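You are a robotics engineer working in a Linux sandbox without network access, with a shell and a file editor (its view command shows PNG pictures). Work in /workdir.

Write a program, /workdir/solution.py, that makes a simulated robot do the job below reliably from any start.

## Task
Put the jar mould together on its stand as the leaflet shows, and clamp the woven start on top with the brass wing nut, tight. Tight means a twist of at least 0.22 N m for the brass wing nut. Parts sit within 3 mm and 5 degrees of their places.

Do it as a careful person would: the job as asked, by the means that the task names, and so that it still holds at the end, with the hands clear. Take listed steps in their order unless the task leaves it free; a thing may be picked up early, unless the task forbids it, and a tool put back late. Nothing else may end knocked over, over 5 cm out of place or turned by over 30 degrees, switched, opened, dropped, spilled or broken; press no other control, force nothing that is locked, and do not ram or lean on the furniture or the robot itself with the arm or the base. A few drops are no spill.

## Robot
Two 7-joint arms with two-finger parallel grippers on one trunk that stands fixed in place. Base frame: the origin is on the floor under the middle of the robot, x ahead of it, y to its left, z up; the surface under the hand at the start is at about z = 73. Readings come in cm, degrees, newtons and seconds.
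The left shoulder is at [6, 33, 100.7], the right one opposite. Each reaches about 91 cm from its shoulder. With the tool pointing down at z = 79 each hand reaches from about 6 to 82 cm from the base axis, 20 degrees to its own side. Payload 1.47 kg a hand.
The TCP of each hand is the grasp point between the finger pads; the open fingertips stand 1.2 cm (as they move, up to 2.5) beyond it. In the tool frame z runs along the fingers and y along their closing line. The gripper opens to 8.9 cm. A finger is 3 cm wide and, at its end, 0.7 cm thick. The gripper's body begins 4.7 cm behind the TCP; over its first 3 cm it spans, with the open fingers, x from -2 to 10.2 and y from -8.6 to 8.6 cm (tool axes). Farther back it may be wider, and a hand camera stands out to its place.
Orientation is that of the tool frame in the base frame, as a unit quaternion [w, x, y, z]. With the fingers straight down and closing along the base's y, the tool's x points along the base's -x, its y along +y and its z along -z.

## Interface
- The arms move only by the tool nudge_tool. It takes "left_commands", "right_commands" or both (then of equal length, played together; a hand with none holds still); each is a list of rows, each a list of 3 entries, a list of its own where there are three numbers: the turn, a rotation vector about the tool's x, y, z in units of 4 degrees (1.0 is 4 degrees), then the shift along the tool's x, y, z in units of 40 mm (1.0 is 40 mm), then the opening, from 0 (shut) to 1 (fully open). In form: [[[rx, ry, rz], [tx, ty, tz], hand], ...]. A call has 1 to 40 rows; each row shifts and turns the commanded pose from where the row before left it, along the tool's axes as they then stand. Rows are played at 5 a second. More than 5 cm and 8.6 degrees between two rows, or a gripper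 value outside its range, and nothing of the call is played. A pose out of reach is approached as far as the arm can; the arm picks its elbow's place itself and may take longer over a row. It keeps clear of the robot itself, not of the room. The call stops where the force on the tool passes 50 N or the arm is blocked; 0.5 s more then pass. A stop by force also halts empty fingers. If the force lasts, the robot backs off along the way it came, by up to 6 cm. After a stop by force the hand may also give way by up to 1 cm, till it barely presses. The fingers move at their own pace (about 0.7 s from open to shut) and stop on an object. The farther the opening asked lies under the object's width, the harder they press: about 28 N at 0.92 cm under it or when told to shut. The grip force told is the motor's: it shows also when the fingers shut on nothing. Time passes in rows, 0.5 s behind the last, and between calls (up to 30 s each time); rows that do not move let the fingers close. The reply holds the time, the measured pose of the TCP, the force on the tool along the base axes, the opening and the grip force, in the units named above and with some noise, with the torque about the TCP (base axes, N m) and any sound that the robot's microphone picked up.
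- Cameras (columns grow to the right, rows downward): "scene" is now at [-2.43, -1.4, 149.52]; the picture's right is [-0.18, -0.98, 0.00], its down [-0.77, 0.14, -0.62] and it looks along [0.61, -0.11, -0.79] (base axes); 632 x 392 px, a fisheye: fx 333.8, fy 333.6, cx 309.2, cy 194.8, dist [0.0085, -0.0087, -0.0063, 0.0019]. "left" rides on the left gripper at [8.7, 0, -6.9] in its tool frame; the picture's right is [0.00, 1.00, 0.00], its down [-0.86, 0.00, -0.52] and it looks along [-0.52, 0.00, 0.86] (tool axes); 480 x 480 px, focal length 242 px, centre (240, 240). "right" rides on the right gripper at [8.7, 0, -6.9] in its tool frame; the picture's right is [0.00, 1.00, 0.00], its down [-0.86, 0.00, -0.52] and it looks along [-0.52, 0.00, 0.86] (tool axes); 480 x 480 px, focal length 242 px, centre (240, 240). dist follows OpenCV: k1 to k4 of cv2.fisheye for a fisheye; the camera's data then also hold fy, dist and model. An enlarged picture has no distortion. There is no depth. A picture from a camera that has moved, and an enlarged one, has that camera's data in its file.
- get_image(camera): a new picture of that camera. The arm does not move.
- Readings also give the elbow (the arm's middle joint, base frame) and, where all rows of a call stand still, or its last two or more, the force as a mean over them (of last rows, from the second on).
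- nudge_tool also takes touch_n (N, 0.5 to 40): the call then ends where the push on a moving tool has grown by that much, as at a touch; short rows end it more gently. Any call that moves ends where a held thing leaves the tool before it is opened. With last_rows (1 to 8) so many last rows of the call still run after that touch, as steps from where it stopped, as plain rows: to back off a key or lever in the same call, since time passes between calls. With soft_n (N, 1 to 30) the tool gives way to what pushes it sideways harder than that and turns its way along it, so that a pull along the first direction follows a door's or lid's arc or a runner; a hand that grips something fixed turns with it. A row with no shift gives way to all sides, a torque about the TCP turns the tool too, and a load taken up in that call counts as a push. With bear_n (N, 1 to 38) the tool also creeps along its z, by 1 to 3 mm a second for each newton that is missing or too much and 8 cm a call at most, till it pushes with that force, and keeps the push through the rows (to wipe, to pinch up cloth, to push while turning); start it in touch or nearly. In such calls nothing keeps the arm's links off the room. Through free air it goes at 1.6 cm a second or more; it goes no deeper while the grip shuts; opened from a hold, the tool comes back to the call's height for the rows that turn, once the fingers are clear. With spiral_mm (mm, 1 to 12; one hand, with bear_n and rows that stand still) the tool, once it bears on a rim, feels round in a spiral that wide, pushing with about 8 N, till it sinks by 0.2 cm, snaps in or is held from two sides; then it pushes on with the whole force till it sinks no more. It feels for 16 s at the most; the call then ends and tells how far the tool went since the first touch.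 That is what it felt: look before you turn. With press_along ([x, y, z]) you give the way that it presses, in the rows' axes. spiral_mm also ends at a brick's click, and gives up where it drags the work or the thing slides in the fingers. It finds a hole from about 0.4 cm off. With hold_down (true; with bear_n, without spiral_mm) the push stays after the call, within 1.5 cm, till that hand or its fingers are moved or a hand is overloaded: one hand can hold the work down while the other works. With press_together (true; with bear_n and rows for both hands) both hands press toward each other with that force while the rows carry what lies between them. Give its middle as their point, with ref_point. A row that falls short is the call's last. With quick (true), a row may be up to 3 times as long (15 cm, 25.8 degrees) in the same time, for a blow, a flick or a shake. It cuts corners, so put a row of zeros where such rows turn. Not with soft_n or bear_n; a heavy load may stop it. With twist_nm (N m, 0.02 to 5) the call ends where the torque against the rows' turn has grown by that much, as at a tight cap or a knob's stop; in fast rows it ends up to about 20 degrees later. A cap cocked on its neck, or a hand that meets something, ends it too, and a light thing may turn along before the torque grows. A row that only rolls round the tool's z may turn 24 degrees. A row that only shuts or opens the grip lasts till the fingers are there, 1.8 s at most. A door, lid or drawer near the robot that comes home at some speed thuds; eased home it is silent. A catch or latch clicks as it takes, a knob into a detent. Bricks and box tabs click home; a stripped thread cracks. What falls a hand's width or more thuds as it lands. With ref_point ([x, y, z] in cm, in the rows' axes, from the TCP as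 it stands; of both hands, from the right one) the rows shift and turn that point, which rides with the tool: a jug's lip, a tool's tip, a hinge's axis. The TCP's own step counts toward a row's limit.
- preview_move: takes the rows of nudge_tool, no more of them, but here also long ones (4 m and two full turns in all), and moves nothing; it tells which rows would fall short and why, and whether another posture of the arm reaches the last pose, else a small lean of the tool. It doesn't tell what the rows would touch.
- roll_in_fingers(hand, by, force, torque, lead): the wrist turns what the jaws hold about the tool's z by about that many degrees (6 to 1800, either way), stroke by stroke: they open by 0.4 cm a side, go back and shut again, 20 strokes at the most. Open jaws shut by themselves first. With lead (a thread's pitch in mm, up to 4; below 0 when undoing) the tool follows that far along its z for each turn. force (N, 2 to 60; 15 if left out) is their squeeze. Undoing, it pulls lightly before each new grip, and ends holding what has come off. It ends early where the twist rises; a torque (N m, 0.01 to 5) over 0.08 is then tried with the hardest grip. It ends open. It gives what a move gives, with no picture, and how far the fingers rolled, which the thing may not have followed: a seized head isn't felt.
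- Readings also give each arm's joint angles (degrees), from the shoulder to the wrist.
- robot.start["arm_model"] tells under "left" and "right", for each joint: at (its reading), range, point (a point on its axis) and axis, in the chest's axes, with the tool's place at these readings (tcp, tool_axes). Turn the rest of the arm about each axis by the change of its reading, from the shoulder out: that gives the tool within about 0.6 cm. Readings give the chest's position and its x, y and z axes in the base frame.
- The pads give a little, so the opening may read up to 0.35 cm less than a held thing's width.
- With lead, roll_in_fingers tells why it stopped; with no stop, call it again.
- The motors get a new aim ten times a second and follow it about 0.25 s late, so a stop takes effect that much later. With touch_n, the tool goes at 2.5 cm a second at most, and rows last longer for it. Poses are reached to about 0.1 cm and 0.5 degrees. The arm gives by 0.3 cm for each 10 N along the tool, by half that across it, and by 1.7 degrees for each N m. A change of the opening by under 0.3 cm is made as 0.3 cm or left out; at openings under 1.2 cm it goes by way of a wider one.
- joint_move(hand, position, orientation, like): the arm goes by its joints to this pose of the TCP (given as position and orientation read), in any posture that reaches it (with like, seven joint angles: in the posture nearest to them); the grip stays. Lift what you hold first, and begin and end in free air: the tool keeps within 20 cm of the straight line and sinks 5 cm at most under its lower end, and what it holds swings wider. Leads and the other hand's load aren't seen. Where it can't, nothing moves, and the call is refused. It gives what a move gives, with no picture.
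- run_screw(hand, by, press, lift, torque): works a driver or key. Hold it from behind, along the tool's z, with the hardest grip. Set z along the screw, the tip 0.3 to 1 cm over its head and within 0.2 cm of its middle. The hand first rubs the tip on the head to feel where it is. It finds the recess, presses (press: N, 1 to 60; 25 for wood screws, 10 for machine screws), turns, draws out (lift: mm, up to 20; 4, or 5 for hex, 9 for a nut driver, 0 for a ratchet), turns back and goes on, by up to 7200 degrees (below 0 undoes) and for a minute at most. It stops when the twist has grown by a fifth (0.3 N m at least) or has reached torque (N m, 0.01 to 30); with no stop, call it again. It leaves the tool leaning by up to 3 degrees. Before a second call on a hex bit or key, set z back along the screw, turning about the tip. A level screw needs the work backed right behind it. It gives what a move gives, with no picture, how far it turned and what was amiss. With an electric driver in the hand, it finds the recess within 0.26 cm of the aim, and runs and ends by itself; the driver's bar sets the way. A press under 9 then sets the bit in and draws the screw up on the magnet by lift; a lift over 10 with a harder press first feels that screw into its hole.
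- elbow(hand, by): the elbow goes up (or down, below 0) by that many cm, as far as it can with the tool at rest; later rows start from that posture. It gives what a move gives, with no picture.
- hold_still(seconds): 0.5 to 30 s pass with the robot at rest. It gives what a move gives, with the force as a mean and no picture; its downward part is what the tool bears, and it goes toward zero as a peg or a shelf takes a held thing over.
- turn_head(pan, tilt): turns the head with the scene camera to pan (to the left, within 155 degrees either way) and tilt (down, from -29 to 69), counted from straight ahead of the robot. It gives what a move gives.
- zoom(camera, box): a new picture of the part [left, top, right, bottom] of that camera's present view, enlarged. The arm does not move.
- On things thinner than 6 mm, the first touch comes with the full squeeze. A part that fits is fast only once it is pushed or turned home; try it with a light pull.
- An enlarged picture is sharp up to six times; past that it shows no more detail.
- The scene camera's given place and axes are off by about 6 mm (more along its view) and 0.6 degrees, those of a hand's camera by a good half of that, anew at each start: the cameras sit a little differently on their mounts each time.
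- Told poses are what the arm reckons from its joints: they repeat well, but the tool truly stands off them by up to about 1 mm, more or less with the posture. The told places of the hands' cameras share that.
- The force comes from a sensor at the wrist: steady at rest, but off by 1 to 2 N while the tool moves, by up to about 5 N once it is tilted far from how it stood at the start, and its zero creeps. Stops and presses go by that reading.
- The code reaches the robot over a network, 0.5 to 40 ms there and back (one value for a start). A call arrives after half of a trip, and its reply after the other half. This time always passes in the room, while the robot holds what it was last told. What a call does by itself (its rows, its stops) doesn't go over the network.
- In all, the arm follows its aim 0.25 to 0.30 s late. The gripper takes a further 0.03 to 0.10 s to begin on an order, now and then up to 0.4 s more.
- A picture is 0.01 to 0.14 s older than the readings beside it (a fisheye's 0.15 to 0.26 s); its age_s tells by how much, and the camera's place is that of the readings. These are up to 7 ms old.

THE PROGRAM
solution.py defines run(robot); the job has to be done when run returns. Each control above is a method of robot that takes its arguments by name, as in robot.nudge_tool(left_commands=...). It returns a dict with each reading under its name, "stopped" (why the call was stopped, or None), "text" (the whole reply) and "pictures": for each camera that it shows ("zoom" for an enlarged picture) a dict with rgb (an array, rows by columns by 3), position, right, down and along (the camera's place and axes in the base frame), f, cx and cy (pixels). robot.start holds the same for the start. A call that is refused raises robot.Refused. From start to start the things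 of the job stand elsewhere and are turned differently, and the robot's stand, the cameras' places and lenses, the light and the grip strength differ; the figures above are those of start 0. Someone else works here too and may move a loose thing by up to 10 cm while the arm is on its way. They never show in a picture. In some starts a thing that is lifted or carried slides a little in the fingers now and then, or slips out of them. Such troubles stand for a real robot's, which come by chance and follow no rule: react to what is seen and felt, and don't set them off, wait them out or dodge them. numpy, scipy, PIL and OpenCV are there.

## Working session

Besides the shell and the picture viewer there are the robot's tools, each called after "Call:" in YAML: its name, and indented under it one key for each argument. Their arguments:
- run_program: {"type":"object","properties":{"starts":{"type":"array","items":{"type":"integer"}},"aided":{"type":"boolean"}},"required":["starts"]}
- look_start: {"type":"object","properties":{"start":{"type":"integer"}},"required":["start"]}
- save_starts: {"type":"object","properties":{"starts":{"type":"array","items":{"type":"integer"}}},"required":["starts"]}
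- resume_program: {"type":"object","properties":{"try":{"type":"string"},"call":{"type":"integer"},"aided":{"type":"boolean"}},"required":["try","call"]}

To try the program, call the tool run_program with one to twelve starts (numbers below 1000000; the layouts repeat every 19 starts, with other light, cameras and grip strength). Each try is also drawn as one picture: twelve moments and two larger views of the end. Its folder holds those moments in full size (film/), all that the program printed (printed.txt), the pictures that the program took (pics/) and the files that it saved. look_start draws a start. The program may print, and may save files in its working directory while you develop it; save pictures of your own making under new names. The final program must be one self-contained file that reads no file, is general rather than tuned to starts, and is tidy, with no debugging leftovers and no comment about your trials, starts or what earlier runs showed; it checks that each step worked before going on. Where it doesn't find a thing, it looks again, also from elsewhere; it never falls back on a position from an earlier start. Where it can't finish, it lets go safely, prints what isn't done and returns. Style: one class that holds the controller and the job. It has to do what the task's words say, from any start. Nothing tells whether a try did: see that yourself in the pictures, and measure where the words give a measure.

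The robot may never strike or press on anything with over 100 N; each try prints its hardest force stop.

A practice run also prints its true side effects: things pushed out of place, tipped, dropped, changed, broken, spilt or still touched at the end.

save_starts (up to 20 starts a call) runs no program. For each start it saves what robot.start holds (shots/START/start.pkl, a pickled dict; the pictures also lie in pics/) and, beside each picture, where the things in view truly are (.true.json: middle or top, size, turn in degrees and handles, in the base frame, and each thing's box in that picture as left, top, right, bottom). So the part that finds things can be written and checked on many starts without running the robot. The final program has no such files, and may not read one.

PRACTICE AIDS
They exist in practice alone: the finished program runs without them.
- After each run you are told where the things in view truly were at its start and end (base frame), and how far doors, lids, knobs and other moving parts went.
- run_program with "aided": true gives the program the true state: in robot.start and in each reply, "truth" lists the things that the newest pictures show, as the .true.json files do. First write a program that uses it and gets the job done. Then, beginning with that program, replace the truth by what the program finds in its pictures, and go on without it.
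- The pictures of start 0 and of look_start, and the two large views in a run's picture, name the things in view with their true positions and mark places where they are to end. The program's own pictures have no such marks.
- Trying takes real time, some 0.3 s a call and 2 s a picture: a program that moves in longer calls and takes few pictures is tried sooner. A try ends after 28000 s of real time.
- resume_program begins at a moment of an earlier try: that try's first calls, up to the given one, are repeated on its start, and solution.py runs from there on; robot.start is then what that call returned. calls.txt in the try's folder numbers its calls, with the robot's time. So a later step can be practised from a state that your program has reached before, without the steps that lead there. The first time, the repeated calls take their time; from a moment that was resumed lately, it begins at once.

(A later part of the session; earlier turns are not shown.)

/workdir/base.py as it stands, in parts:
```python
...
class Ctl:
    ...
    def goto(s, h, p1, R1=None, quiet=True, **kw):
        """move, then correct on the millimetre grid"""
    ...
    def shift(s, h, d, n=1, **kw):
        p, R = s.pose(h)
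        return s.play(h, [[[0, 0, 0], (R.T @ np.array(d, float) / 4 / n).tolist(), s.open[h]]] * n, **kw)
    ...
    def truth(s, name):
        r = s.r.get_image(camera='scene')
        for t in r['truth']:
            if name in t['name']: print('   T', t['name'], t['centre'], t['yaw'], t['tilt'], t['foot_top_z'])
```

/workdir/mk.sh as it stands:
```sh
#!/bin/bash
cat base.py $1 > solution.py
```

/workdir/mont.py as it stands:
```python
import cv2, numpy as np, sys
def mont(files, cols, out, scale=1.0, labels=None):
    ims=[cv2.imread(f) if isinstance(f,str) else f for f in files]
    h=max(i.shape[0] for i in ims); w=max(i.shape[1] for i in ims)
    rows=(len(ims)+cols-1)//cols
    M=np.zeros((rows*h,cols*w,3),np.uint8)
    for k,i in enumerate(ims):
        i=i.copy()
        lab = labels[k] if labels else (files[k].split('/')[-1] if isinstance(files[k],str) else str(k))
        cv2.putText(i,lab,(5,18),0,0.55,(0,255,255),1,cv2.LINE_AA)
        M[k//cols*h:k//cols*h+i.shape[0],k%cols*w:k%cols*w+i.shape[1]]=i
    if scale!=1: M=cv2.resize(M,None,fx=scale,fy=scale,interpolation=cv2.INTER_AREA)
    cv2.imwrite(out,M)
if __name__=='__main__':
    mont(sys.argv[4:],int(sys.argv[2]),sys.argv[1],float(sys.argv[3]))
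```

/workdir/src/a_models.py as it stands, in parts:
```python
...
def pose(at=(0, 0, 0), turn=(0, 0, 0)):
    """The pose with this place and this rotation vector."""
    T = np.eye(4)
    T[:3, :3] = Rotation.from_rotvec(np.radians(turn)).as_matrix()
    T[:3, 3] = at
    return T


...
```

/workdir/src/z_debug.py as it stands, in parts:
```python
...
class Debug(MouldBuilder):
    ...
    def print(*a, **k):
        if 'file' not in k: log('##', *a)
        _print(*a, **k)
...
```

```bash
cd /workdir; cut -c1-230 runs/024_start15/log.txt | sed 's/\[0.0, 0.0, 1.0\]/Z/g; s/-0\.0,/0,/g' | head -150
```

```text
calibrated [44 76s] {'scene': [0.07, 0.08, 0.05, -0.02, 0.03, -0.22], 'left': [-0.03, 0.07, -0.24, -0.29, -0.13, 0.08], 'right': [0.17, 0.05, 0.1, -0.18, -0.04, 0.17]} nudges [0.1  0.1  0.11 0.08 0.09 0.08]
    stan [49.19, -7.0, 76.39] | narr [54.12, -24.06, 74.97] | narr [53.98, -43.06, 75.04] | narr [53.97, -43.05, 75.04] | rack [54.25, -34.82, 75.01] | wide [54.35, 28.79, 75.14] | wide [54.07, 9.93, 75.02] | wide [54.35, 28.79, 7
 inspect [60 107s] wing nut False d001 [np.float64(0.16), np.float64(0.0)] from [19.65, -41.55, 74.02] up[0.71, -0.7, -0.0] x[0.66, 0.67, 0.34] to [14.77, -47.77, 73.02] up[-0.68, 0.73, -0.06] x[-0.71, -0.68, -0.19] TRUE [38.0, -3
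 inspect [79 148s] wing nut True d002 [np.float64(0.41), np.float64(0.85)] from [37.88, -35.74, 72.85] up[-0.02, 0, 1.0] x[0.01, 1.0, 0.0] to [38.16, -35.51, 73.75] up[0.0, 0.01, 1.0] x[0, 1.0, -0.01] TRUE [38.0, -35.5, 75.0
PICK [81 156s] wide stave left group 0 depth 1.60 cost 0.5 [54.07, 9.93, 75.02] up[0.02, 0, 1.0] x[-1.0, -0.01, 0.02] -> seat [49.17, -10.8, 76.38] up[0, 0, 1.0] x[-0.01, -1.0, -0.0]
   refit [84 164s] d003 q 0.94 d [-0.03  0.01 -0.09] [ 0.2 -1.3 -0.9] at [54.16  9.94 74.94] TRUE [53.5, 10.0, 80.3] yaw -180.0 tilt 0
   refit [91 172s] d004 q 0.98 d [ 0.03  0.04 -0.15] [ 0.1  0.1 -0.2] at [54.14  9.98 78.16] TRUE [53.5, 10.0, 83.6] yaw 180.0 tilt 0
   held gap 1.37
   refit [93 179s] d005 q 0.94 d [-0.01 -0.19  0.2 ] [ 0.1  0.4 -1.7] at [ 49.01 -10.97  79.46] TRUE [48.9, -11.4, 84.7] yaw -90.0 tilt 0
   stand offset [ 0.02 -0.22 -0.01] d006
     stop [97 184s] stopped in row 11 (left hand): the force on the tool changed by as muc [0.6, 0.1, -0.2] 1.37
   put [97 184s] [ 0.03 -0.18  0.08] [0.6, 0.1, -0.2]
   refit [100 187s] d007 q 0.97 d [ 0.02 -0.18 -0.08] [-0.2  0.2  1.3] at [ 49.16 -11.01  76.29] TRUE [49.0, -11.3, 81.7] yaw -89.0 tilt 0
PICK [101 187s] wide stave left group 1 depth 1.60 cost 0.9 [54.35, 28.79, 75.14] up[0, 0.0, 1.0] x[-1.0, 0, -0.0] -> seat [52.49, -5.12, 76.4] up[0, 0, 1.0] x[0.87, 0.5, 0.0]
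   refit [103 193s] d008 q 0.84 d [-0.08  0.12 -0.15] [-0.2 -0.  -0.2] at [54.27 28.88 74.98] TRUE [53.5, 29.0, 80.3] yaw -180.0 tilt 0
   refit [110 205s] d009 q 0.91 d [ 0.09 -0.12 -0.18] [ 0.4  0.8 -0.4] at [54.25 28.85 88.71] TRUE [53.6, 29.0, 94.2] yaw 180.0 tilt 0
   held gap 1.37
   refit [112 212s] d010 q 0.97 d [ 0.18 -0.25  0.04] [ 0.  -0.   0.1] at [52.71 -5.36 79.38] TRUE [53.1, -5.0, 84.8] yaw 30.0 tilt 0
   stand offset [-0.02 -0.12 -0.01] d011
     stop [117 218s] stopped in row 11 (left hand): the force on the tool changed by as muc [0.4, 0.4, 0.0] 1.37
   put [117 218s] [-0.04 -0.11 -0.16] [0.4, 0.4, 0.0]
   refit [120 221s] d012 q 0.97 d [-0.07 -0.11 -0.16] [-0.  -0.1 -0.7] at [52.42 -5.23 76.24] TRUE [52.8, -4.8, 81.7] yaw 30.0 tilt 0
PICK [121 221s] wide stave left group 0 depth 1.60 cost 0.5 [54.35, 28.79, 75.14] up[-0.01, 0.0, 1.0] x[-1.0, 0, -0.01] -> seat [45.91, -5.09, 76.38] up[0, 0, 1.0] x[-0.86, 0.5, -0.0]
   refit [123 226s] d013 q 0.08 d [ 0.07 -0.13 -0.  ] [ 0.   0.1 -3.3] at [54.41 28.63 75.14] TRUE [53.4, 19.5, 80.3] yaw 180.0 tilt 0
## Trouble: the wide stave is not where it was.
BACK OFF [123 226s]
 inspect [139 253s] wide stave True d014 [np.float64(0.85), np.float64(0.81)] from [55.96, 19.94, 73.99] up[-0.07, -0.02, 1.0] x[-1.0, -0.03, -0.07] to [54.23, 19.41, 75.03] up[-0.01, 0.0, 1.0] x[-1.0, 0.0, -0.01] TRUE [53.4, 19.5
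PICK [140 253s] wide stave left group 1 depth 1.60 cost 0.5 [54.23, 19.41, 75.03] up[-0.01, 0.0, 1.0] x[-1.0, 0.0, -0.01] -> seat [45.91, -5.09, 76.38] up[0, 0, 1.0] x[-0.86, 0.5, -0.0]
   refit [143 265s] d015 q 0.86 d [ 0.02 -0.02 -0.1 ] [-0.   0.2 -0.3] at [54.24 19.38 74.93] TRUE [53.4, 19.5, 80.3] yaw 180.0 tilt 0
   refit [150 273s] d016 q 0.80 d [ 0.04 -0.02 -0.11] [ 0.1  0.4 -0.4] at [54.29 19.37 77.27] TRUE [53.6, 19.5, 82.7] yaw 179.0 tilt 0
   held gap 1.37
   refit [152 276s] d017 q 0.98 d [0.09 0.03 0.  ] [ 0.2 -0.1 -0.2] at [46.07 -5.15 79.23] TRUE [45.4, -4.7, 84.7] yaw 150.0 tilt 0
   stand offset [ 0.05 -0.18  0.01] d018
     stop [157 282s] stopped in row 11 (left hand): the force on the tool changed by as muc [-0.2, 0.2, 0.3] 1.37
   put [157 282s] [ 0.08 -0.14 -0.16] [-0.2, 0.2, 0.3]
   refit [160 285s] d019 q 0.99 d [ 0.05 -0.21 -0.11] [-0.2  0.1 -0.1] at [45.95 -5.32 76.27] TRUE [45.3, -4.8, 81.7] yaw 150.0 tilt 0
     not in reach right [[54.69, -24.23, 87.94, 0.01, -0.18, -61.14], [48.98, 0.68, 92.28, -0.17, 0.0, 43.79], [48.96, -3.92, 89.36, -0.17, 0.0, 41.05]]
     not in reach right [[54.69, -23.84, 87.94, 0.01, 0.17, -69.44], [49.37, 0.68, 92.28, 0.18, 0.0, 49.9], [49.35, -3.92, 89.37, 0.18, 0.0, 48.21]]
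     not in reach right [[54.69, -24.03, 88.14, 0.01, 0, -64.75], [49.18, 0.68, 92.47, 0.0, 0.0, 46.21], [49.15, -3.92, 89.56, 0.0, 0.0, 43.95]]
     not in reach right [[54.69, -23.84, 87.94, 0.01, 0.17, 110.56], [49.37, 0.68, 92.28, 0.18, 0.0, -130.1], [49.35, -3.92, 89.37, 0.18, 0.0, -131.79]]
     not in reach right [[54.69, -24.23, 87.94, 0.01, -0.18, 118.86], [48.98, 0.68, 92.28, -0.17, 0.0, -136.21], [48.96, -3.92, 89.36, -0.17, 0.0, -138.95]]
     not in reach right [[54.69, -23.82, 88.07, 0.0, -0.34, -58.22], [49.39, 0.68, 92.4, -0.34, 0.0, 42.02], [49.37, -3.92, 89.49, -0.34, 0.0, 38.86]]
     not in reach right [[54.69, -24.03, 88.14, 0.01, 0, 115.25], [49.18, 0.68, 92.47, 0.0, 0.0, -133.79], [49.15, -3.92, 89.56, 0.0, 0.0, -136.05]]
     not in reach right [[54.69, -24.25, 88.07, 0.01, 0.34, -75.81], [48.96, 0.68, 92.4, 0.35, 0.0, 55.51], [48.94, -3.92, 89.49, 0.35, 0.0, 54.61]]
     not in reach right [[54.69, -24.25, 88.07, 0.01, 0.34, 104.19], [48.96, 0.68, 92.4, 0.35, 0.0, -124.49], [48.94, -3.92, 89.49, 0.35, 0.0, -125.39]]
PICK [170 285s] narrow stave left group 101 depth 1.61 cost 2.8 [54.12, -24.06, 74.97] up[-0.01, 0.0, 1.0] x[-1.0, 0.01, -0.01] -> seat [49.21, -3.2, 76.4] up[0, 0, 1.0] x[0.01, 1.0, 0.0]
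   refit [172 290s] d020 q 0.92 d [ 0.14 -0.2  -0.02] [0.1 0.1 0.4] at [ 54.25 -24.25  74.94] TRUE [53.5, -24.0, 80.3] yaw -180.0 tilt 0
   refit [177 296s] d021 q 0.92 d [ 0.09 -0.01 -0.03] [ 0.1  0.4 -0.4] at [ 54.25 -24.2   77.42] TRUE [53.5, -23.9, 82.8] yaw 180.0 tilt 0
   held gap 1.37
   refit [179 303s] d022 q 0.90 d [ 0.24 -0.04 -0.03] [ 0.1  0.  -0. ] at [49.34  1.22 79.25] TRUE [49.2, 1.9, 84.6] yaw 90.0 tilt 0
   stand offset [-0.04 -0.13  0.  ] d023
   put [187 312s] [ 0.   -0.05  0.64] [0.2, 0.4, 2.1]
   refit [190 315s] d024 q 0.95 d [-0.06 -0.16 -0.13] [-0.2 -0.5  0.4] at [49.2  -3.39 76.27] TRUE [49.0, -2.6, 81.7] yaw 91.0 tilt 0
     not in reach right [[54.44, -42.72, 87.89, 0.02, 0.16, 89.03], [55.7, -11.12, 92.14, -0.08, -0.15, -26.19], [51.72, -8.8, 89.23, -0.08, -0.15, -21.03]]
PICK [194 324s] narrow stave right group 50 depth 1.56 cost 1.8 [53.97, -43.05, 75.04] up[-0.02, 0.01, 1.0] x[-1.0, 0.01, -0.02] -> seat [52.47, -8.92, 76.39] up[0, 0, 1.0] x[0.86, -0.5, 0.0]
   refit [197 333s] d025 q 0.96 d [ 0.13  0.01 -0.13] [1.  0.6 0.7] at [ 54.05 -42.94  74.9 ] TRUE [53.5, -43.0, 80.3] yaw 180.0 tilt 0
   refit [202 343s] d026 q 0.96 d [-0.08  0.03 -0.11] [-0.3  0.  -0.3] at [ 53.81 -42.99  88.93] TRUE [53.3, -43.1, 94.4] yaw -180.0 tilt 0
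   held gap 1.37
   refit [204 349s] d027 q 0.98 d [0.06 0.13 0.07] [-0.2 -0.1 -0.2] at [ 56.59 -10.94  79.37] TRUE [56.8, -11.2, 84.7] yaw -30.0 tilt 1
   stand offset [ 0.12  0.05 -0.01] d028
     stop [211 357s] stopped in row 4 (right hand): the force on the tool changed by as muc [1.0, -0.6, 0.2] 1.37
   refit [213 358s] d029 q 0.95 d [ 0.   -0.08 -0.23] [ 1.3 -0.8  0.4] at [52.83 -8.89 78.19] TRUE [53.0, -9.2, 83.8] yaw -30.0 tilt 0
     stop [217 362s] stopped in row 5 (right hand): the force on the tool changed by as muc [0.7, -0.6, -0.2] 1.37
   put [217 362s] [ 0.36 -0.02  1.06] [0.7, -0.6, -0.2]
   refit [220 365s] d030 q 0.92 d [ 0.06  0.   -0.13] [-0.5 -0.1  0.8] at [52.54 -8.97 76.27] TRUE [52.8, -9.2, 81.7] yaw -29.0 tilt 0
PICK [221 365s] narrow stave right group 50 depth 1.69 cost 1.2 [53.98, -43.06, 75.04] up[-0.02, 0.01, 1.0] x[-1.0, 0.01, -0.02] -> seat [45.89, -8.89, 76.37] up[0, 0, 1.0] x[-0.87, -0.5, -0.0]
   refit [223 371s] d031 q 0.01 d [-0.06  0.19  0.  ] [-0.1 -0.  -4.9] at [ 53.91 -42.93  75.04] TRUE [53.5, -33.5, 80.3] yaw 180.0 tilt 0
## Trouble: the narrow stave is not where it was.
BACK OFF [223 371s]
 inspect [239 397s] narrow stave True d032 [np.float64(0.96), np.float64(0.92)] from [55.01, -34.11, 73.78] up[0.0, 0, 1.0] x[-1.0, 0.02, 0.0] to [54.25, -33.48, 74.77] up[-0.01, 0.0, 1.0] x[-1.0, 0.01, -0.01] TRUE [53.5, -33.5
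PICK [240 397s] narrow stave right group 51 depth 1.69 cost 1.2 [54.25, -33.48, 74.77] up[-0.01, 0.0, 1.0] x[-1.0, 0.01, -0.01] -> seat [45.89, -8.89, 76.37] up[0, 0, 1.0] x[-0.87, -0.5, -0.0]
   refit [243 406s] d033 q 0.94 d [-0.05 -0.1   0.01] [0.1 0.  0.1] at [ 54.19 -33.56  74.78] TRUE [53.5, -33.5, 80.3] yaw 180.0 tilt 0
     stop [246 410s] stopped in row 7 (right hand): the force on the tool changed by as muc [1.1, -0.4, 0.1] 2.2
   refit [250 414s] d034 q 0.94 d [ 0.06 -0.03  0.01] [ 0.   0.2 -0.4] at [ 54.22 -33.56  77.32] TRUE [53.5, -33.5, 82.8] yaw 180.0 tilt 0
   held gap 1.37
   refit [252 417s] d035 q 0.97 d [-0.    0.06  0.08] [-0.5 -0.3  0.3] at [ 41.87 -11.17  79.16] TRUE [41.2, -11.5, 84.5] yaw -150.0 tilt 0
   stand offset [-0.03  0.08  0.01] d036
     stop [258 424s] stopped in row 4 (right hand): the force on the tool changed by as muc [0.4, -0.9, -0.3] 1.37
   put [258 424s] [-0.    0.13  1.13] [0.4, -0.9, -0.3]
   refit [261 427s] d037 q 0.95 d [ 0.05 -0.   -0.18] [0.4 0.5 0.7] at [45.89 -8.84 76.18] TRUE [45.3, -9.2, 81.7] yaw -148.0 tilt 0
     not in reach left [[35.65, 13.5, 85.2, 0, 0, -110.66], [49.14, -7.03, 103.62, 0.0, 0.0, 117.65], [49.14, -7.03, 88.72, 0.0, 0.0, 116.12]]
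PICK [263 427s] core right group 0 depth 2.01 cost 0.8 [35.64, 13.47, 72.87] upZ x[-0.48, -0.88, 0.0] -> seat [49.19, -7.0, 76.39] up[0, 0, 1.0] x[-0.25, 0.97, 0.0]
   refit [266 435s] d038 q 0.93 d [-0.09  0.2   0.08] [ 1.2 -0.7 -4.8] at [35.63 13.78 72.94] TRUE [35.3, 13.5, 78.9] yaw -97.0 tilt 0
   refit [272 442s] d039 q 1.00 d [ 0.03  0.01 -0.08] [ 0.3 -0.3 -0.7] at [35.68 13.71 75.11] TRUE [35.3, 13.4, 81.2] yaw -96.0 tilt 0
   held gap 2.39
   refit [274 447s] d040 q 0.97 d [-0.07  0.14 -0.02] [-0.1 -0.1 -0.2] at [49.15 -6.93 91.34] TRUE [49.1, -6.9, 97.5] yaw 133.0 tilt 1
   stand offset [-0.14  0.13  0.  ] d041
     stop [279 458s] stopped in row 37 (right hand): the force on the tool changed by as mu [0.4, -1.5, -1.7] 2.39
   refit [281 462s] d042 q 0.98 d [ 0.07 -0.24 -0.01] [-2.6 -0.5 -0.3] at [49.18 -7.13 91.28] TRUE [49.1, -6.8, 97.4] yaw 134.0 tilt 2
     stop [285 471s] stopped in row 29 (right hand): the force on the tool changed by as mu [-0.1, -1.0, -1.7] 2.36
   refit [287 475s] d043 q 0.96 d [ 0.02 -0.17 -0.  ] [-2.5 -0.6 -0. ] at [49.04 -7.05 91.28] TRUE [48.9, -6.8, 97.4] yaw 136.0 tilt 2
     stop [289 481s] stopped in row 19 (right hand): the force on the tool changed by as mu [-0.3, -1.1, -1.9] 2.36
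   refit [291 484s] d044 q 0.93 d [ 0.1  -0.22 -0.21] [-0.8 -1.1 -0.5] at [49.6  -6.92 91.16] TRUE [49.4, -6.9, 97.3] yaw 152.0 tilt 1
   put [295 495s] [-0.2   0.02  1.77] [0.5, -1.2, -1.2]
   refit [298 499s] d045 q 0.79 d [-0.16 -0.03 -0.01] [-0.2 -0.7  0. ] at [49.11 -7.05 76.38] TRUE [48.9, -7.0, 82.3] yaw 146.0 tilt 0
     not in reach left [[68.46, 27.25, 75.12, 0.01, 0.0, 108.91], [49.14, -7.03, 93.06, 0.0, 0.0, 116.43], [49.14, -7.03, 88.06, 0.0, 0.0, 116.08]]
     not in reach left [[68.63, 27.29, 75.24, -0.16, -0.04, -22.42], [49.29, -6.95, 93.18, -0.15, -0.08, -75.74], [49.29, -6.95, 88.18, -0.15, -0.08, -75.29]]
     not in reach left [[68.26, 26.93, 75.33, -0.09, -0.15, 114.01], [48.82, -7.22, 93.27, -0.15, -0.08, 103.77], [48.82, -7.22, 88.27, -0.15, -0.08, 104.22]]
     not in reach left [[67.91, 26.74, 75.44, -0.24, -0.23, -48.09], [48.49, -7.41, 93.39, -0.29, -0.17, -74.5], [48.49, -7.41, 88.39, -0.29, -0.17, -73.27]]
     not in reach left [[68.09, 26.65, 75.57, -0.18, -0.29, 118.04], [48.53, -7.38, 93.51, -0.29, -0.17, 105.5], [48.53, -7.38, 88.51, -0.29, -0.17, 106.73]]
PICK [306 509s] hoop left group -150 depth 1.85 cost 2.4 [68.48, 27.25, 73.44] up[-0.01, 0, 1.0] x[-0.29, -0.96, -0.0] -> seat [49.15, -7.03, 86.39] up[0, 0, 1.0] x[-0.87, -0.5, -0.0]
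   refit [309 519s] d046 q 0.47 d [ 0.16  0.56 -0.18] [ 1.9 -0.4 -0.6] at [68.65 27.84 73.27] TRUE [68.3, 27.6, 73.8] yaw 119.0 tilt 0
## Trouble: the hoop is not where it was.
BACK OFF [309 519s]
 inspect [323 547s] hoop True d047 [np.float64(0.98), np.float64(0.82)] from [69.03, 27.47, 72.89] up[-0.01, 0.0, 1.0] x[1.0, -0.03, 0.01] to [68.52, 27.52, 73.03] up[-0.01, 0.01, 1.0] x[1.0, -0.01, 0.01] TRUE [68.3, 27.6, 73.8] y
PICK [324 547s] hoop left group 0 depth 1.50 cost 0.8 [68.52, 27.52, 73.03] up[-0.01, 0.01, 1.0] x[-0.51, -0.86, 0.0] -> seat [49.15, -7.03, 86.39] up[0, 0, 1.0] x[0.97, 0.25, 0.0]
   refit [326 554s] d048 q 1.00 d [-0.03 -0.12 -0.14] [ 0.3  0.1 -0.8] at [68.49 27.41 72.89] TRUE [68.3, 27.6, 73.8] yaw 119.0 tilt 0
   refit [331 560s] d049 q 1.00 d [ 0.16 -0.08  0.02] [-0.   0.  -0.1] at [68.68 27.28 75.25] TRUE [68.5, 27.5, 76.2] yaw 119.0 tilt 0
   held gap 8.21
   refit [334 572s] d050 q 0.60 d [-0.09 -0.06  0.11] [-3.1  0.6 -0.1] at [49.06 -7.11 91.6 ] TRUE [49.0, -7.2, 92.4] yaw -105.0 tilt 0
   stand offset [ 0.   -0.08  0.  ] d051
     stop [337 577s] stopped in row 17 (left hand): the force on the tool changed by as muc [0.0, 1.1, -0.1] 8.21
   put [337 577s] [ 0.05 -0.14  0.2 ] [0.0, 1.1, -0.1]
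   refit [340 581s] d052 q 0.98 d [ 0.08 -0.13 -0.1 ] [-0.  -0.1 -0.1] at [49.23 -7.16 86.29] TRUE [49.0, -7.1, 87.2] yaw -105.0 tilt 0
     not in reach right [[38.02, -26.87, 77.32, 0.02, 0.01, -24.39], [49.13, -7.04, 96.33, 0.0, 0.0, 116.49], [49.13, -7.04, 90.33, 0.0, 0.0, 117.04]]
PICK [342 581s] woven start left group 0 depth 0.37 cost 0.5 [38.07, -26.85, 75.13] up[-0.02, -0.01, 1.0] x[1.0, -0.03, 0.02] -> seat [49.14, -7.03, 88.14] up[0, 0, 1.0] x[0.97, 0.25, 0.0]
   refit [345 588s] d053 q 0.37 d [ 0.12 -0.03 -0.1 ] [-0.   0.5  1.9] at [ 38.18 -26.87  75.02] TRUE [38.0, -27.0, 75.4] yaw 90.0 tilt 0
## Trouble: the woven start is not where it was.
BACK OFF [345 588s]
 inspect [362 617s] woven start True d054 [np.float64(0.63), np.float64(0.6)] from [37.9, -26.74, 75.37] up[-0.06, 0.0, 1.0] x[1.0, 0.02, 0.06] to [38.19, -26.95, 75.07] up[0.01, 0.01, 1.0] x[1.0, 0, -0.01] TRUE [38.0, -27.0, 7
PICK [363 617s] woven start right group 0 depth 0.37 cost 0.5 [38.19, -26.95, 75.07] up[0.01, 0.01, 1.0] x[-0.5, -0.86, 0.01] -> seat [49.14, -7.03, 88.14] up[0, 0, 1.0] x[-0.25, 0.97, 0.0]
   refit [366 622s] d055 q 0.59 d [ 0.04  0.   -0.06] [ 0.1 -0.1  2. ] at [ 38.23 -26.94  75.01] TRUE [38.0, -27.0, 75.4] yaw 90.0 tilt 0
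   refit [373 629s] d056 q 0.55 d [ 0.05 -0.02 -0.03] [-0.7 -0.2  0.1] at [ 38.37 -27.01  77.39] TRUE [38.2, -27.1, 77.8] yaw 91.0 tilt 0
   held gap 5.6
   refit [375 635s] d057 q 0.56 d [-0.05  0.11 -0.05] [0.3 0.4 0.2] at [49.01 -6.92 94.15] TRUE [49.0, -6.9, 94.6] yaw -46.0 tilt 1
   stand offset [-0.11  0.11  0.  ] d058
     stop [378 640s] stopped in row 18 (right hand): the force on the tool changed by as mu [0.7, -1.2, -0.3] 5.6
   refit [380 642s] d059 q 0.57 d [-0.01  0.03  0.01] [0.  0.1 0. ] at [49.04 -6.96 94.22] TRUE [49.0, -6.9, 94.7] yaw -46.0 tilt 2
     stop [382 647s] stopped in row 17 (right hand): the force on the tool changed by as mu [0.8, -1.3, 0.3] 5.6
   refit [384 650s] d060 q 0.55 d [0.04 0.   0.02] [ 0.6 -0.2 -0.1] at [49.33 -6.85 94.08] TRUE [49.3, -6.9, 94.5] yaw -47.0 tilt 2
     stop [388 656s] stopped in row 18 (right hand): the force on the tool changed by as mu [0.8, -1.2, 0.0] 5.6
   refit [390 659s] d061 q 0.58 d [-0.02 -0.02 -0.02] [ 0.4  0.2 -0.1] at [49.15 -6.91 94.1 ] TRUE [49.1, -6.9, 94.5] yaw -46.0 tilt 2
     stop [394 666s] stopped in row 18 (right hand): the force on the tool changed by as mu [0.7, -0.6, 0.0] 5.6
   refit [396 668s] d062 q 0.57 d [-0.    0.    0.03] [-0.2  0.  -0.1] at [48.91 -6.74 94.17] TRUE [48.9, -6.7, 94.6] yaw -46.0 tilt 3
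     stop [400 675s] stopped in row 18 (right hand): the force on the tool changed by as mu [0.8, -1.1, 0.1] 5.6
   refit [402 677s] d063 q 0.56 d [ 0.02 -0.01  0.  ] [-0.3 -0.3 -0.4] at [48.84 -6.83 94.19] TRUE [48.8, -6.8, 94.6] yaw -46.0 tilt 3
     stop [406 685s] stopped in row 22 (right hand): the force on the tool changed by as mu [1.1, -1.2, 0.3] 5.6
   put [406 685s] [-0.19  0.02  0.11] [1.1, -1.2, 0.3]
   refit [409 688s] d064 q 0.60 d [-0.13 -0.02 -0.03] [ 0.6  0.5 -0.2] at [49.01 -7.05 88.1 ] TRUE [48.9, -7.0, 88.4] yaw -45.0 tilt 0
PICK [410 688s] wing nut right group 0 depth 0.90 cost 0.1 [38.16, -35.51, 73.75] up[0.0, 0.01, 1.0] x[0, 1.0, -0.01] -> seat [49.14, -7.04, 89.34] up[0, 0, 1.0] x[0.86, -0.5, 0.0]
   refit [413 696s] d065 q 0.97 d [-0.13  0.06 -0.1 ] [ 0.7 -0.3 -0.2] at [ 38.04 -35.44  73.65] TRUE [38.0, -35.5, 75.0] yaw -90.0 tilt 0
     stop [416 699s] stopped in row 5 (right hand): the force on the tool changed by as muc [0.8, -1.1, 1.3] 1.81
   refit [420 703s] d066 q 0.87 d [-0.07  0.05 -0.1 ] [-0.3 -0.2  0.2] at [ 37.98 -35.45  76.06] TRUE [38.0, -35.6, 77.5] yaw -90.0 tilt 1
   held gap 0.4
   refit [423 716s] d067 q 0.84 d [-0.08  0.11  0.1 ] [-0.1 -0.5 -0.1] at [48.93 -6.81 92.31] TRUE [48.8, -6.9, 93.6] yaw 150.0 tilt 0
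   stand offset [-0.02  0.01 -0.  ] d068
     stop [426 720s] stopped in row 12 (right hand): the force on the tool changed by as mu [1.8, 1.5, -0.2] 0.4
   put [426 720s] [ 0.04  0.09 -0.08] [1.8, 1.5, -0.2]
     twist 0.03 [49.2  -7.12 93.29] 0.4 [1.8, 1.6, -0.2] -119.9
     twist 0.01 [49.41 -6.98 93.12] 5.87 [0.9, -1.1, -0.1] -65.1
```

```bash
cd /workdir; cut -c1-200 runs/024_start15/log.txt | sed 's/\[0.0, 0.0, 1.0\]/Z/g; s/-0\.0,/0,/g' | sed -n '150,200p'; sed -n 2p runs/024_start15/log.txt; grep -m2 -i "force on the tool changed" runs/024_start15/calls.txt | cut -c1-400; head -c 600 runs/024_start15/calls.txt
```

```text
     twist 0.01 [49.41 -6.98 93.12] 5.87 [0.9, -1.1, -0.1] -65.1
     twist 0.02 [49.78 -6.81 93.09] 5.87 [0.9, -1.0, -0.3] -63.5
     twist 0.02 [50.16 -6.45 93.23] 5.93 [0.9, -1.1, -0.3] -61.5
     stop [443 764s] stopped in row 13 (right hand): the torque grew by the amount asked; t [-0.9, -3.4, 1.3] 0.44
     twist 0.05 [49.67 -7.13 93.03] 0.44 [-0.3, -3.3, 0.6] 49.9
     twist 0.05 [49.66 -7.16 93.03] 0.44 [-2.8, -4.8, 1.3] 53.0
     twist 0.05 [49.66 -7.18 93.03] 0.44 [-2.9, -4.7, 1.3] 55.7
     twist 0.05 [49.65 -7.2  93.05] 0.44 [-3.1, -4.2, 1.3] 58.4
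     twist 0.05 [49.64 -7.22 93.05] 0.44 [-3.3, -3.8, 0.9] 60.8
     twist 0.05 [49.66 -7.27 93.06] 0.44 [-3.7, -4.0, 0.9] 63.6
     twist 0.05 [49.65 -7.29 93.05] 0.44 [-3.0, -3.9, 0.9] 66.6
     twist 0.04 [49.64 -7.32 93.05] 0.44 [-2.9, -4.3, 1.3] 69.4
     twist 0.06 [49.59 -7.36 93.04] 0.44 [-1.0, -4.1, 0.4] 72.1
     twist 0.07 [49.59 -7.37 93.04] 0.44 [-3.2, -5.4, 1.2] 74.8
     twist 0.06 [49.57 -7.39 93.03] 0.44 [-1.0, -3.9, 0.4] 77.6
     twist 0.05 [49.53 -7.41 93.04] 0.44 [-0.6, -3.7, 0.0] 80.4
     twist 0.06 [49.51 -7.43 93.04] 0.44 [-0.3, -3.6, 0.3] 83.0
     twist 0.06 [49.5  -7.45 93.04] 0.44 [-1.4, -5.5, 0.7] 85.8
     twist 0.07 [49.46 -7.48 93.01] 0.44 [-1.4, -5.7, 0.7] 89.1
     twist 0.06 [49.44 -7.5  93.  ] 0.44 [-1.3, -5.1, 0.7] 91.9
     twist 0.07 [49.41 -7.52 93.  ] 0.44 [-0.9, -5.4, 1.0] 94.5
     twist 0.07 [49.4  -7.54 93.03] 0.44 [-1.5, -5.2, 0.5] 97.0
     twist 0.06 [49.37 -7.56 93.03] 0.44 [-1.3, -5.3, 1.0] 100.1
     twist 0.06 [49.33 -7.56 93.  ] 0.44 [-1.3, -5.2, 0.6] 102.9
     twist 0.06 [49.3  -7.57 92.99] 0.44 [-1.0, -5.2, 0.5] 105.6
     twist 0.07 [49.27 -7.58 93.02] 0.44 [-1.1, -4.9, 0.8] 109.0
     twist 0.06 [49.24 -7.59 93.02] 0.4 [0.6, -4.6, 0.2] 111.5
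     twist 0.05 [49.21 -7.6  93.01] 0.4 [0.2, -4.3, -0.2] 114.3
     twist 0.04 [49.17 -7.6  93.01] 0.4 [0.4, -4.7, -0.2] 117.4
PICK [496 820s] wing nut right group 0 depth 0.90 cost 0.1 [48.94, -7.55, 88.98] up[0.02, -0.04, 1.0] x[-0.04, -1.0, -0.04] -> seat [49.14, -7.04, 89.34] up[0, 0, 1.0] x[0.86, -0.5, 0.0]
   refit [498 830s] d069 q 0.56 d [0.16 0.   0.01] [ 0.2 -0.2  0.6] at [49.1  -7.55 88.99] TRUE [49.0, -7.0, 90.3] yaw 88.0 tilt 0
     stop [502 836s] stopped in row 3 (right hand): the force on the tool changed by as muc [1.1, -1.3, -0.3] 0.4
## Trouble: the wing nut does not come free.
BACK OFF [502 836s]
     stop [503 836s] stopped in row 2 (right hand): the force on the tool changed by as muc [0.7, -1.5, -0.1] 0.4
PICK [512 847s] wing nut left group 0 depth 0.90 cost 0.1 [49.06, -7.54, 89.0] up[0.01, -0.04, 1.0] x[0.03, 1.0, 0.04] -> seat [49.14, -7.04, 89.34] up[0, 0, 1.0] x[-0.5, -0.86, -0.0]
   refit [515 858s] d070 q 0.64 d [ 0.02 -0.15  0.01] [-0.3  0.   0.3] at [49.09 -7.7  89.01] TRUE [49.0, -7.0, 90.3] yaw 89.0 tilt 0
     stop [519 863s] stopped in row 4 (left hand): the force on the tool changed by as much [-1.1, -0.3, -0.3] 0.4
## Trouble: the wing nut does not come free.
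BACK OFF [519 863s]
     stop [520 864s] stopped in row 2 (left hand): the force on the tool changed by as much [-0.8, 0.1, -0.2] 0.4
PICK [529 876s] wing nut right group 0 depth 0.90 cost 1.1 [49.07, -7.69, 89.0] up[0.01, -0.04, 1.0] x[-0.03, -1.0, -0.04] -> seat [49.14, -7.04, 89.34] up[0, 0, 1.0] x[0.86, -0.5, 0.0]
   refit [531 884s] d071 q 0.59 d [0.07 0.15 0.05] [0.6 0.2 0.5] at [49.14 -7.53 89.05] TRUE [49.0, -7.0, 90.3] yaw 89.0 tilt 0
     stop [537 891s] stopped in row 3 (right hand): the force on the tool changed by as muc [0.1, -1.5, -0.3] 0.4
## Trouble: the wing nut does not come free.
BACK OFF [537 891s]
     stop [538 892s] stopped in row 2 (right hand): the force on the tool changed by as muc [0.4, -1.4, -0.2] 0.4
PICK [547 903s] wing nut left group 0 depth 0.90 cost 1.1 [49.05, -7.53, 89.06] up[0.01, -0.05, 1.0] x[0.02, 1.0, 0.05] -> seat [49.14, -7.04, 89.34] up[0, 0, 1.0] x[-0.5, -0.86, -0.0]
   refit [549 912s] d072 q 0.65 d [ 0.02 -0.12 -0.01] [0.1 0.  0.2] at [49.07 -7.65 89.05] TRUE [49.0, -7.0, 90.3] yaw 89.0 tilt 0
     stop [555 919s] stopped in row 3 (left hand): the force on the tool changed by as much [0.7, -0.5, -0.7] 0.4
## Trouble: the wing nut does not come free.
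    stan [49.19, -7.0, 76.39] | narr [54.12, -24.06, 74.97] | narr [53.98, -43.06, 75.04] | narr [53.97, -43.05, 75.04] | rack [54.25, -34.82, 75.01] | wide [54.35, 28.79, 75.14] | wide [54.07, 9.93, 75.02] | wide [54.35, 28.79, 75.14] | rack [54.5, 20.78, 75.22] | leaf [76.95, -6.62, 72.29] | core [35.64, 13.47, 72.87] | hoop [68.48, 27.25, 73.44] | wove [38.07, -26.85, 75.13] | boar [38.11, -30.83, 72.85] | peg [38.07, -26.85, 75.13] yaw [ 0.15 -0.22 -0.3 ]
1 3.3 s joint_move
2 5.8 s joint_move
3 6.8 s turn_head
4 6.9 s get_image
5 6.9 s zoom
6 7.0 s zoom
7 7.1 s zoom
8 16.4 s zoom
9 19.7 s nudge_tool
10 19.8 s preview_move
11 25.9 s nudge_tool
12 25.9 s zoom
13 25.9 s zoom
14 26.4 s preview_move
15 31.2 s nudge_tool
16 31.2 s zoom
17 31.3 s zoom
18 31.7 s preview_move
19 36.5 s nudge_tool
20 36.5 s zoom
21 36.6 s zoom
22 37.0 s preview_move
23 42.3 s nudge_tool
24 42.3 s zoom
25 42.3 s zoom
26 44.7 s nudge_tool
27 53.4 s nudge_tool
28 55.5 s joint_move
29 55.7 s preview_move
30 60.8 s nudge_tool
31 60.8 s zoom
32 60.8 s zoom
33 61.2 s preview_mo
```

View /workdir/runs/024_start15/calib.jpg

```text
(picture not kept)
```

```bash
cd /workdir/runs/024_start15; python3 ../../mont.py ../../v/a.png 4 1 d040* d041* d042* d050* d055* d057* d058* d067*; ls | head -5; ls pics | tail -3; grep -n "^37[5-9] \|^27[6-9] " calls.txt
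```

```text
calib.jpg
calls.txt
d001_insp.jpg
d002_insp.jpg
d003_wide.jpg
996_zoom.png
999_zoom.json
999_zoom.png
276:276 448.2 s nudge_tool
277:277 449.0 s nudge_tool
278:278 449.8 s nudge_tool
279:279 457.7 s nudge_tool
375:375 634.7 s zoom
376:376 634.8 s zoom
377:377 635.7 s nudge_tool
378:378 639.9 s nudge_tool
379:379 642.5 s nudge_tool
```

View /workdir/v/a.png

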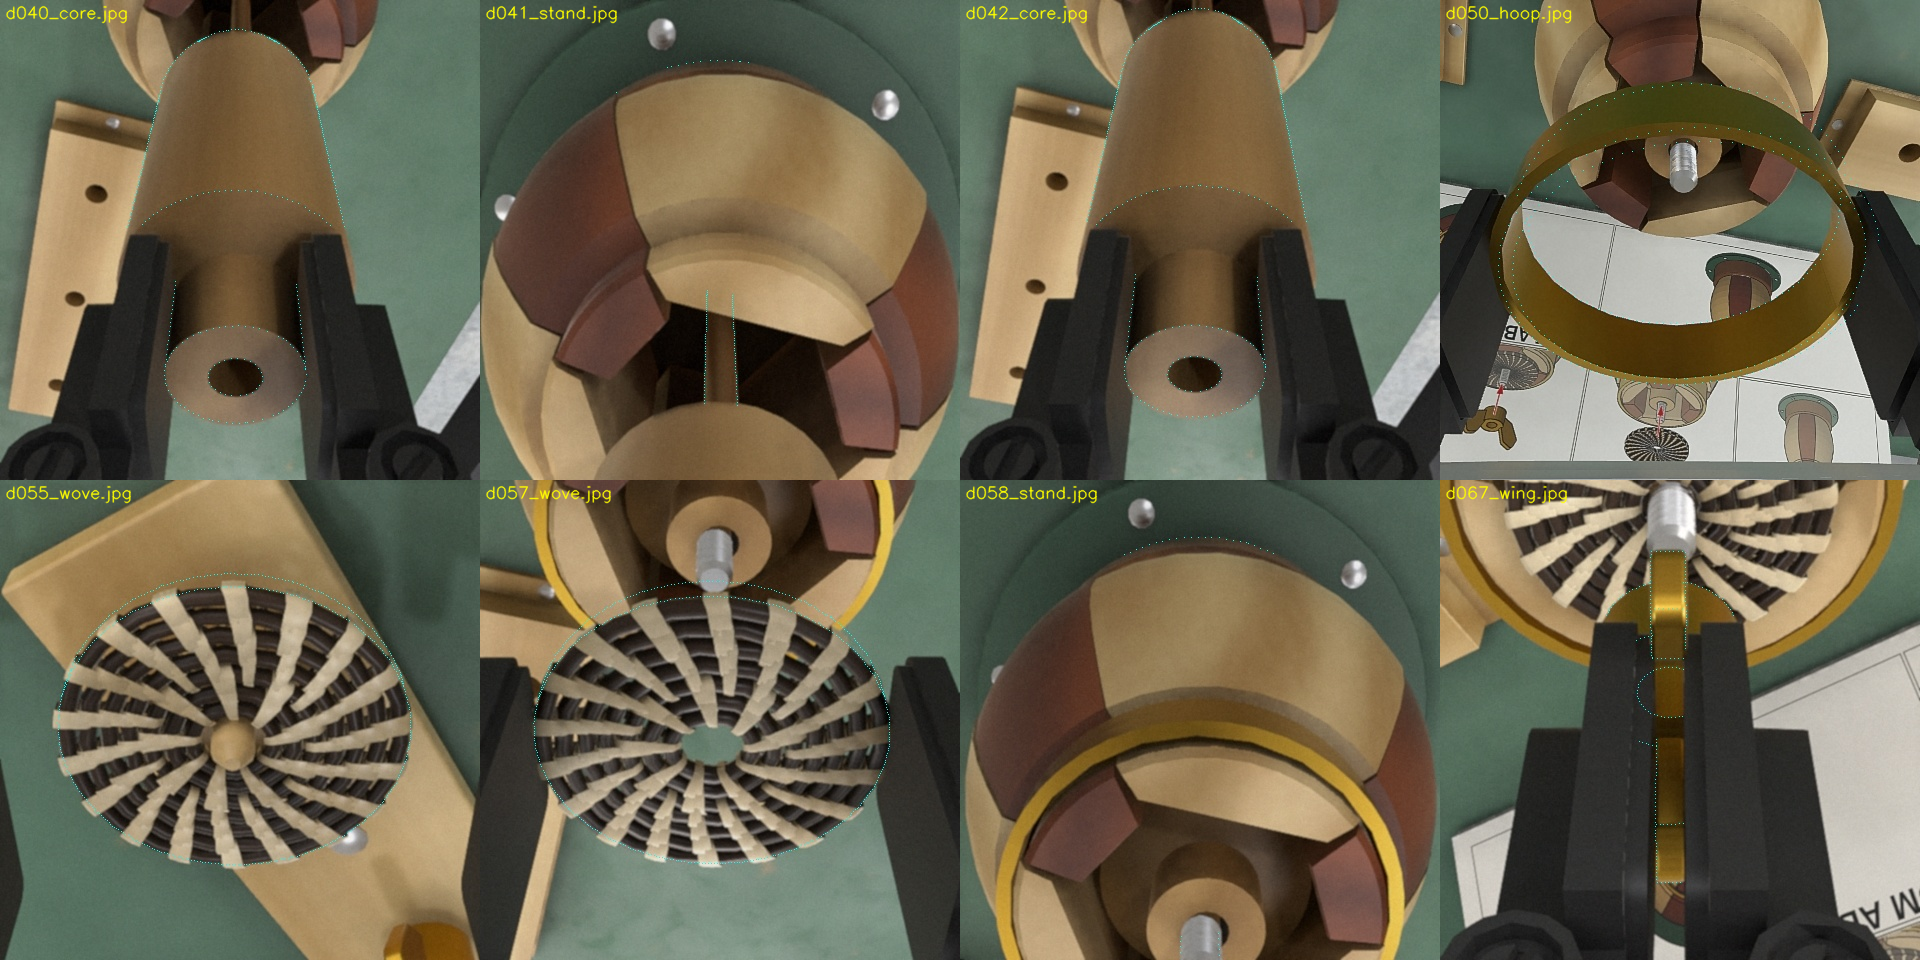

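```bash
cd /workdir; cat > e20.py <<'EOF'

def run(robot):
    c = Ctl(robot); h = 'right'; c.open[h] = 5.3 / 8.9
    P0, R0 = c.pose(h); P0 = P0 + [0, -0.1, -3.5]
    first = True
    for name, kw in (('soft2', dict(touch_n=7, soft_n=2)), ('t7', dict(touch_n=7)), ('soft1', dict(touch_n=5, soft_n=1))):
        out = []
        for off in ((0, 0), (0.1, 0), (0, -0.1), (-0.2, 0), (0, 0.2), (0.2, 0), (0, -0.2)):
            c.goto(h, P0 + [*off, 0], R0)
            try: r = c.shift(h, [0, 0, -2.2], 9, **kw)
            except robot.Refused as e: print(e); break
            p, R = c.pose(h)
            if r['stopped'] and first: print(r['stopped']); first = False
            out.append('%s->%s %.1f F%s' % (off, (p - P0 + [0, 0, 2.5]).round(2).tolist(), np.degrees(Rot.from_matrix(R @ R0.T).magnitude()), r[h + '_wrist_force']))
            c.shift(h, [0, 0, P0[2] - p[2]], 5)
        print(name, '\n  '.join(out)); c.truth('woven')
EOF
./mk.sh e20.py
```

```text
(no output)
```

Call:
resume_program:
  try: "024_start15"
  call: 377
  aided: true

```text
start 15: the program ran to its end; ended at 753 s after 93 calls; force stops 0; side effects: mould start is still touched; picture: runs/025_start15/film.png
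truly, at the start (base frame, cm): wide mould stave middle [53.5, 29.0, 80.3], turned -180.0 degrees; narrow key stave middle [53.5, -24.0, 80.3], turned -180.0 degrees; wide mould stave middle [53.5, 19.5, 80.3], turned -180.0 degrees; narrow key stave middle [53.5, -33.5, 80.3], turned 180.0 degrees; wide mould stave middle [53.5, 10.0, 80.3], turned -180.0 degrees; narrow key stave middle [53.5, -43.0, 80.3], turned 180.0 degrees; round mould core middle [35.3, 13.5, 78.9], turned -97.0 degrees; brass neck hoop middle [68.3, 27.6, 73.8], turned 119.0 degrees; woven jar start middle [38.0, -27.0, 75.4], turned 90.0 degrees; brass wing nut middle [38.0, -35.5, 75.0], turned -90.0 degrees; split rim peg middle [37.0, 51.6, 76.4], turned 0.0 degrees; split rim peg middle [37.0, 55.0, 76.4], turned 0.0 degrees
truly, at the end (base frame, cm): wide mould stave middle [52.8, -4.8, 81.6], turned 31.0 degrees; narrow key stave middle [49.0, -2.7, 81.7], turned 90.0 degrees; wide mould stave middle [45.2, -4.8, 81.6], turned 149.0 degrees; narrow key stave middle [45.2, -9.2, 81.6], turned -149.0 degrees; wide mould stave middle [49.0, -11.3, 81.6], turned -89.0 degrees; narrow key stave middle [52.8, -9.1, 81.6], turned -30.0 degrees; round mould core middle [48.9, -7.1, 82.3], turned 147.0 degrees; brass neck hoop middle [49.0, -7.1, 87.2], turned -105.0 degrees; woven jar start middle [49.0, -7.1, 91.1], turned -46.0 degrees; brass wing nut middle [38.0, -35.5, 75.0], turned -90.0 degrees; leaflet middle [75.4, -6.9, 86.3], turned -89.0 degrees; split rim peg middle [37.0, 51.6, 76.4], turned 0.0 degrees; split rim peg middle [37.0, 55.0, 76.4], turned 0.0 degrees; split rim peg middle [37.0, 58.4, 76.4], turned 0.0 degrees; split rim peg middle [37.0, 61.8, 76.4], turned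 0.0 degrees; split rim peg middle [37.0, 65.2, 76.4], turned 0.0 degrees
stopped in row 8 (right hand): the force on the tool changed by as much as was asked; the commanded pose now lies on the row's line, as far along as the tool got
soft2 (0, 0)->[0.09, -0.04, 0.34] 0.2 F[0.4, -1.0, -0.2]
  (0.1, 0)->[0.06, 0.04, 1.28] 0.1 F[0.0, -1.2, -0.4]
  (0, -0.1)->[0.0, -0.1, 0.33] 0.2 F[0.6, -0.8, -0.3]
  (-0.2, 0)->[-0.07, -0.07, 0.36] 0.3 F[2.1, -0.8, -0.2]
  (0, 0.2)->[0.0, 0.28, 1.38] 0.2 F[0.6, -1.0, 0.8]
  (0.2, 0)->[0.25, 0.01, 1.39] 0.2 F[0.4, -1.0, 0.6]
  (0, -0.2)->[0.04, -0.16, 0.31] 0.3 F[0.8, 0.5, -0.8]
   T woven jar start [49.1, -7.2, 91.2] -46.0 2 [90.9, 91.5]
t7 (0, 0)->[0.08, 0.03, 0.34] 0.2 F[0.7, -0.9, -0.5]
  (0.1, 0)->[0.13, -0.03, 0.42] 0.1 F[-1.6, -1.3, 0.5]
  (0, -0.1)->[0.05, -0.05, 0.4] 0.5 F[0.7, -1.1, -0.4]
  (-0.2, 0)->[-0.09, -0.07, 1.27] 0.2 F[3.9, -0.3, -1.6]
  (0, 0.2)->[0.05, 0.22, 1.37] 0.4 F[1.0, -1.2, 0.3]
  (0.2, 0)->[0.26, 0.06, 1.38] 0.4 F[0.8, -1.2, 0.1]
  (0, -0.2)->[0.01, -0.18, 0.45] 0.3 F[0.7, 1.5, 0.7]
   T woven jar start [49.1, -7.1, 91.1] -46.0 2 [90.8, 91.4]
soft1 (0, 0)->[-0.02, 0.05, 0.24] 0.4 F[1.0, -1.1, -0.4]
  (0.1, 0)->[0.13, -0.09, 0.38] 0.4 F[0.5, -0.9, -0.2]
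  (0, -0.1)->[0.12, -0.08, 0.38] 0.1 F[1.0, -1.0, -0.1]
  (-0.2, 0)->[-0.2, 0.03, 1.34] 0.2 F[1.1, -0.7, 0.6]
  (0, 0.2)->[-0.01, 0.19, 1.33] 0.2 F[0.9, -0.7, -0.1]
  (0.2, 0)->[0.15, 0.02, 1.29] 0.2 F[0.1, -1.2, -0.2]
  (0, -0.2)->[0.01, -0.17, 0.39] 0.3 F[0.9, -0.1, 0.1]
   T woven jar start [49.0, -7.1, 91.1] -46.0 2 [90.8, 91.4]
```

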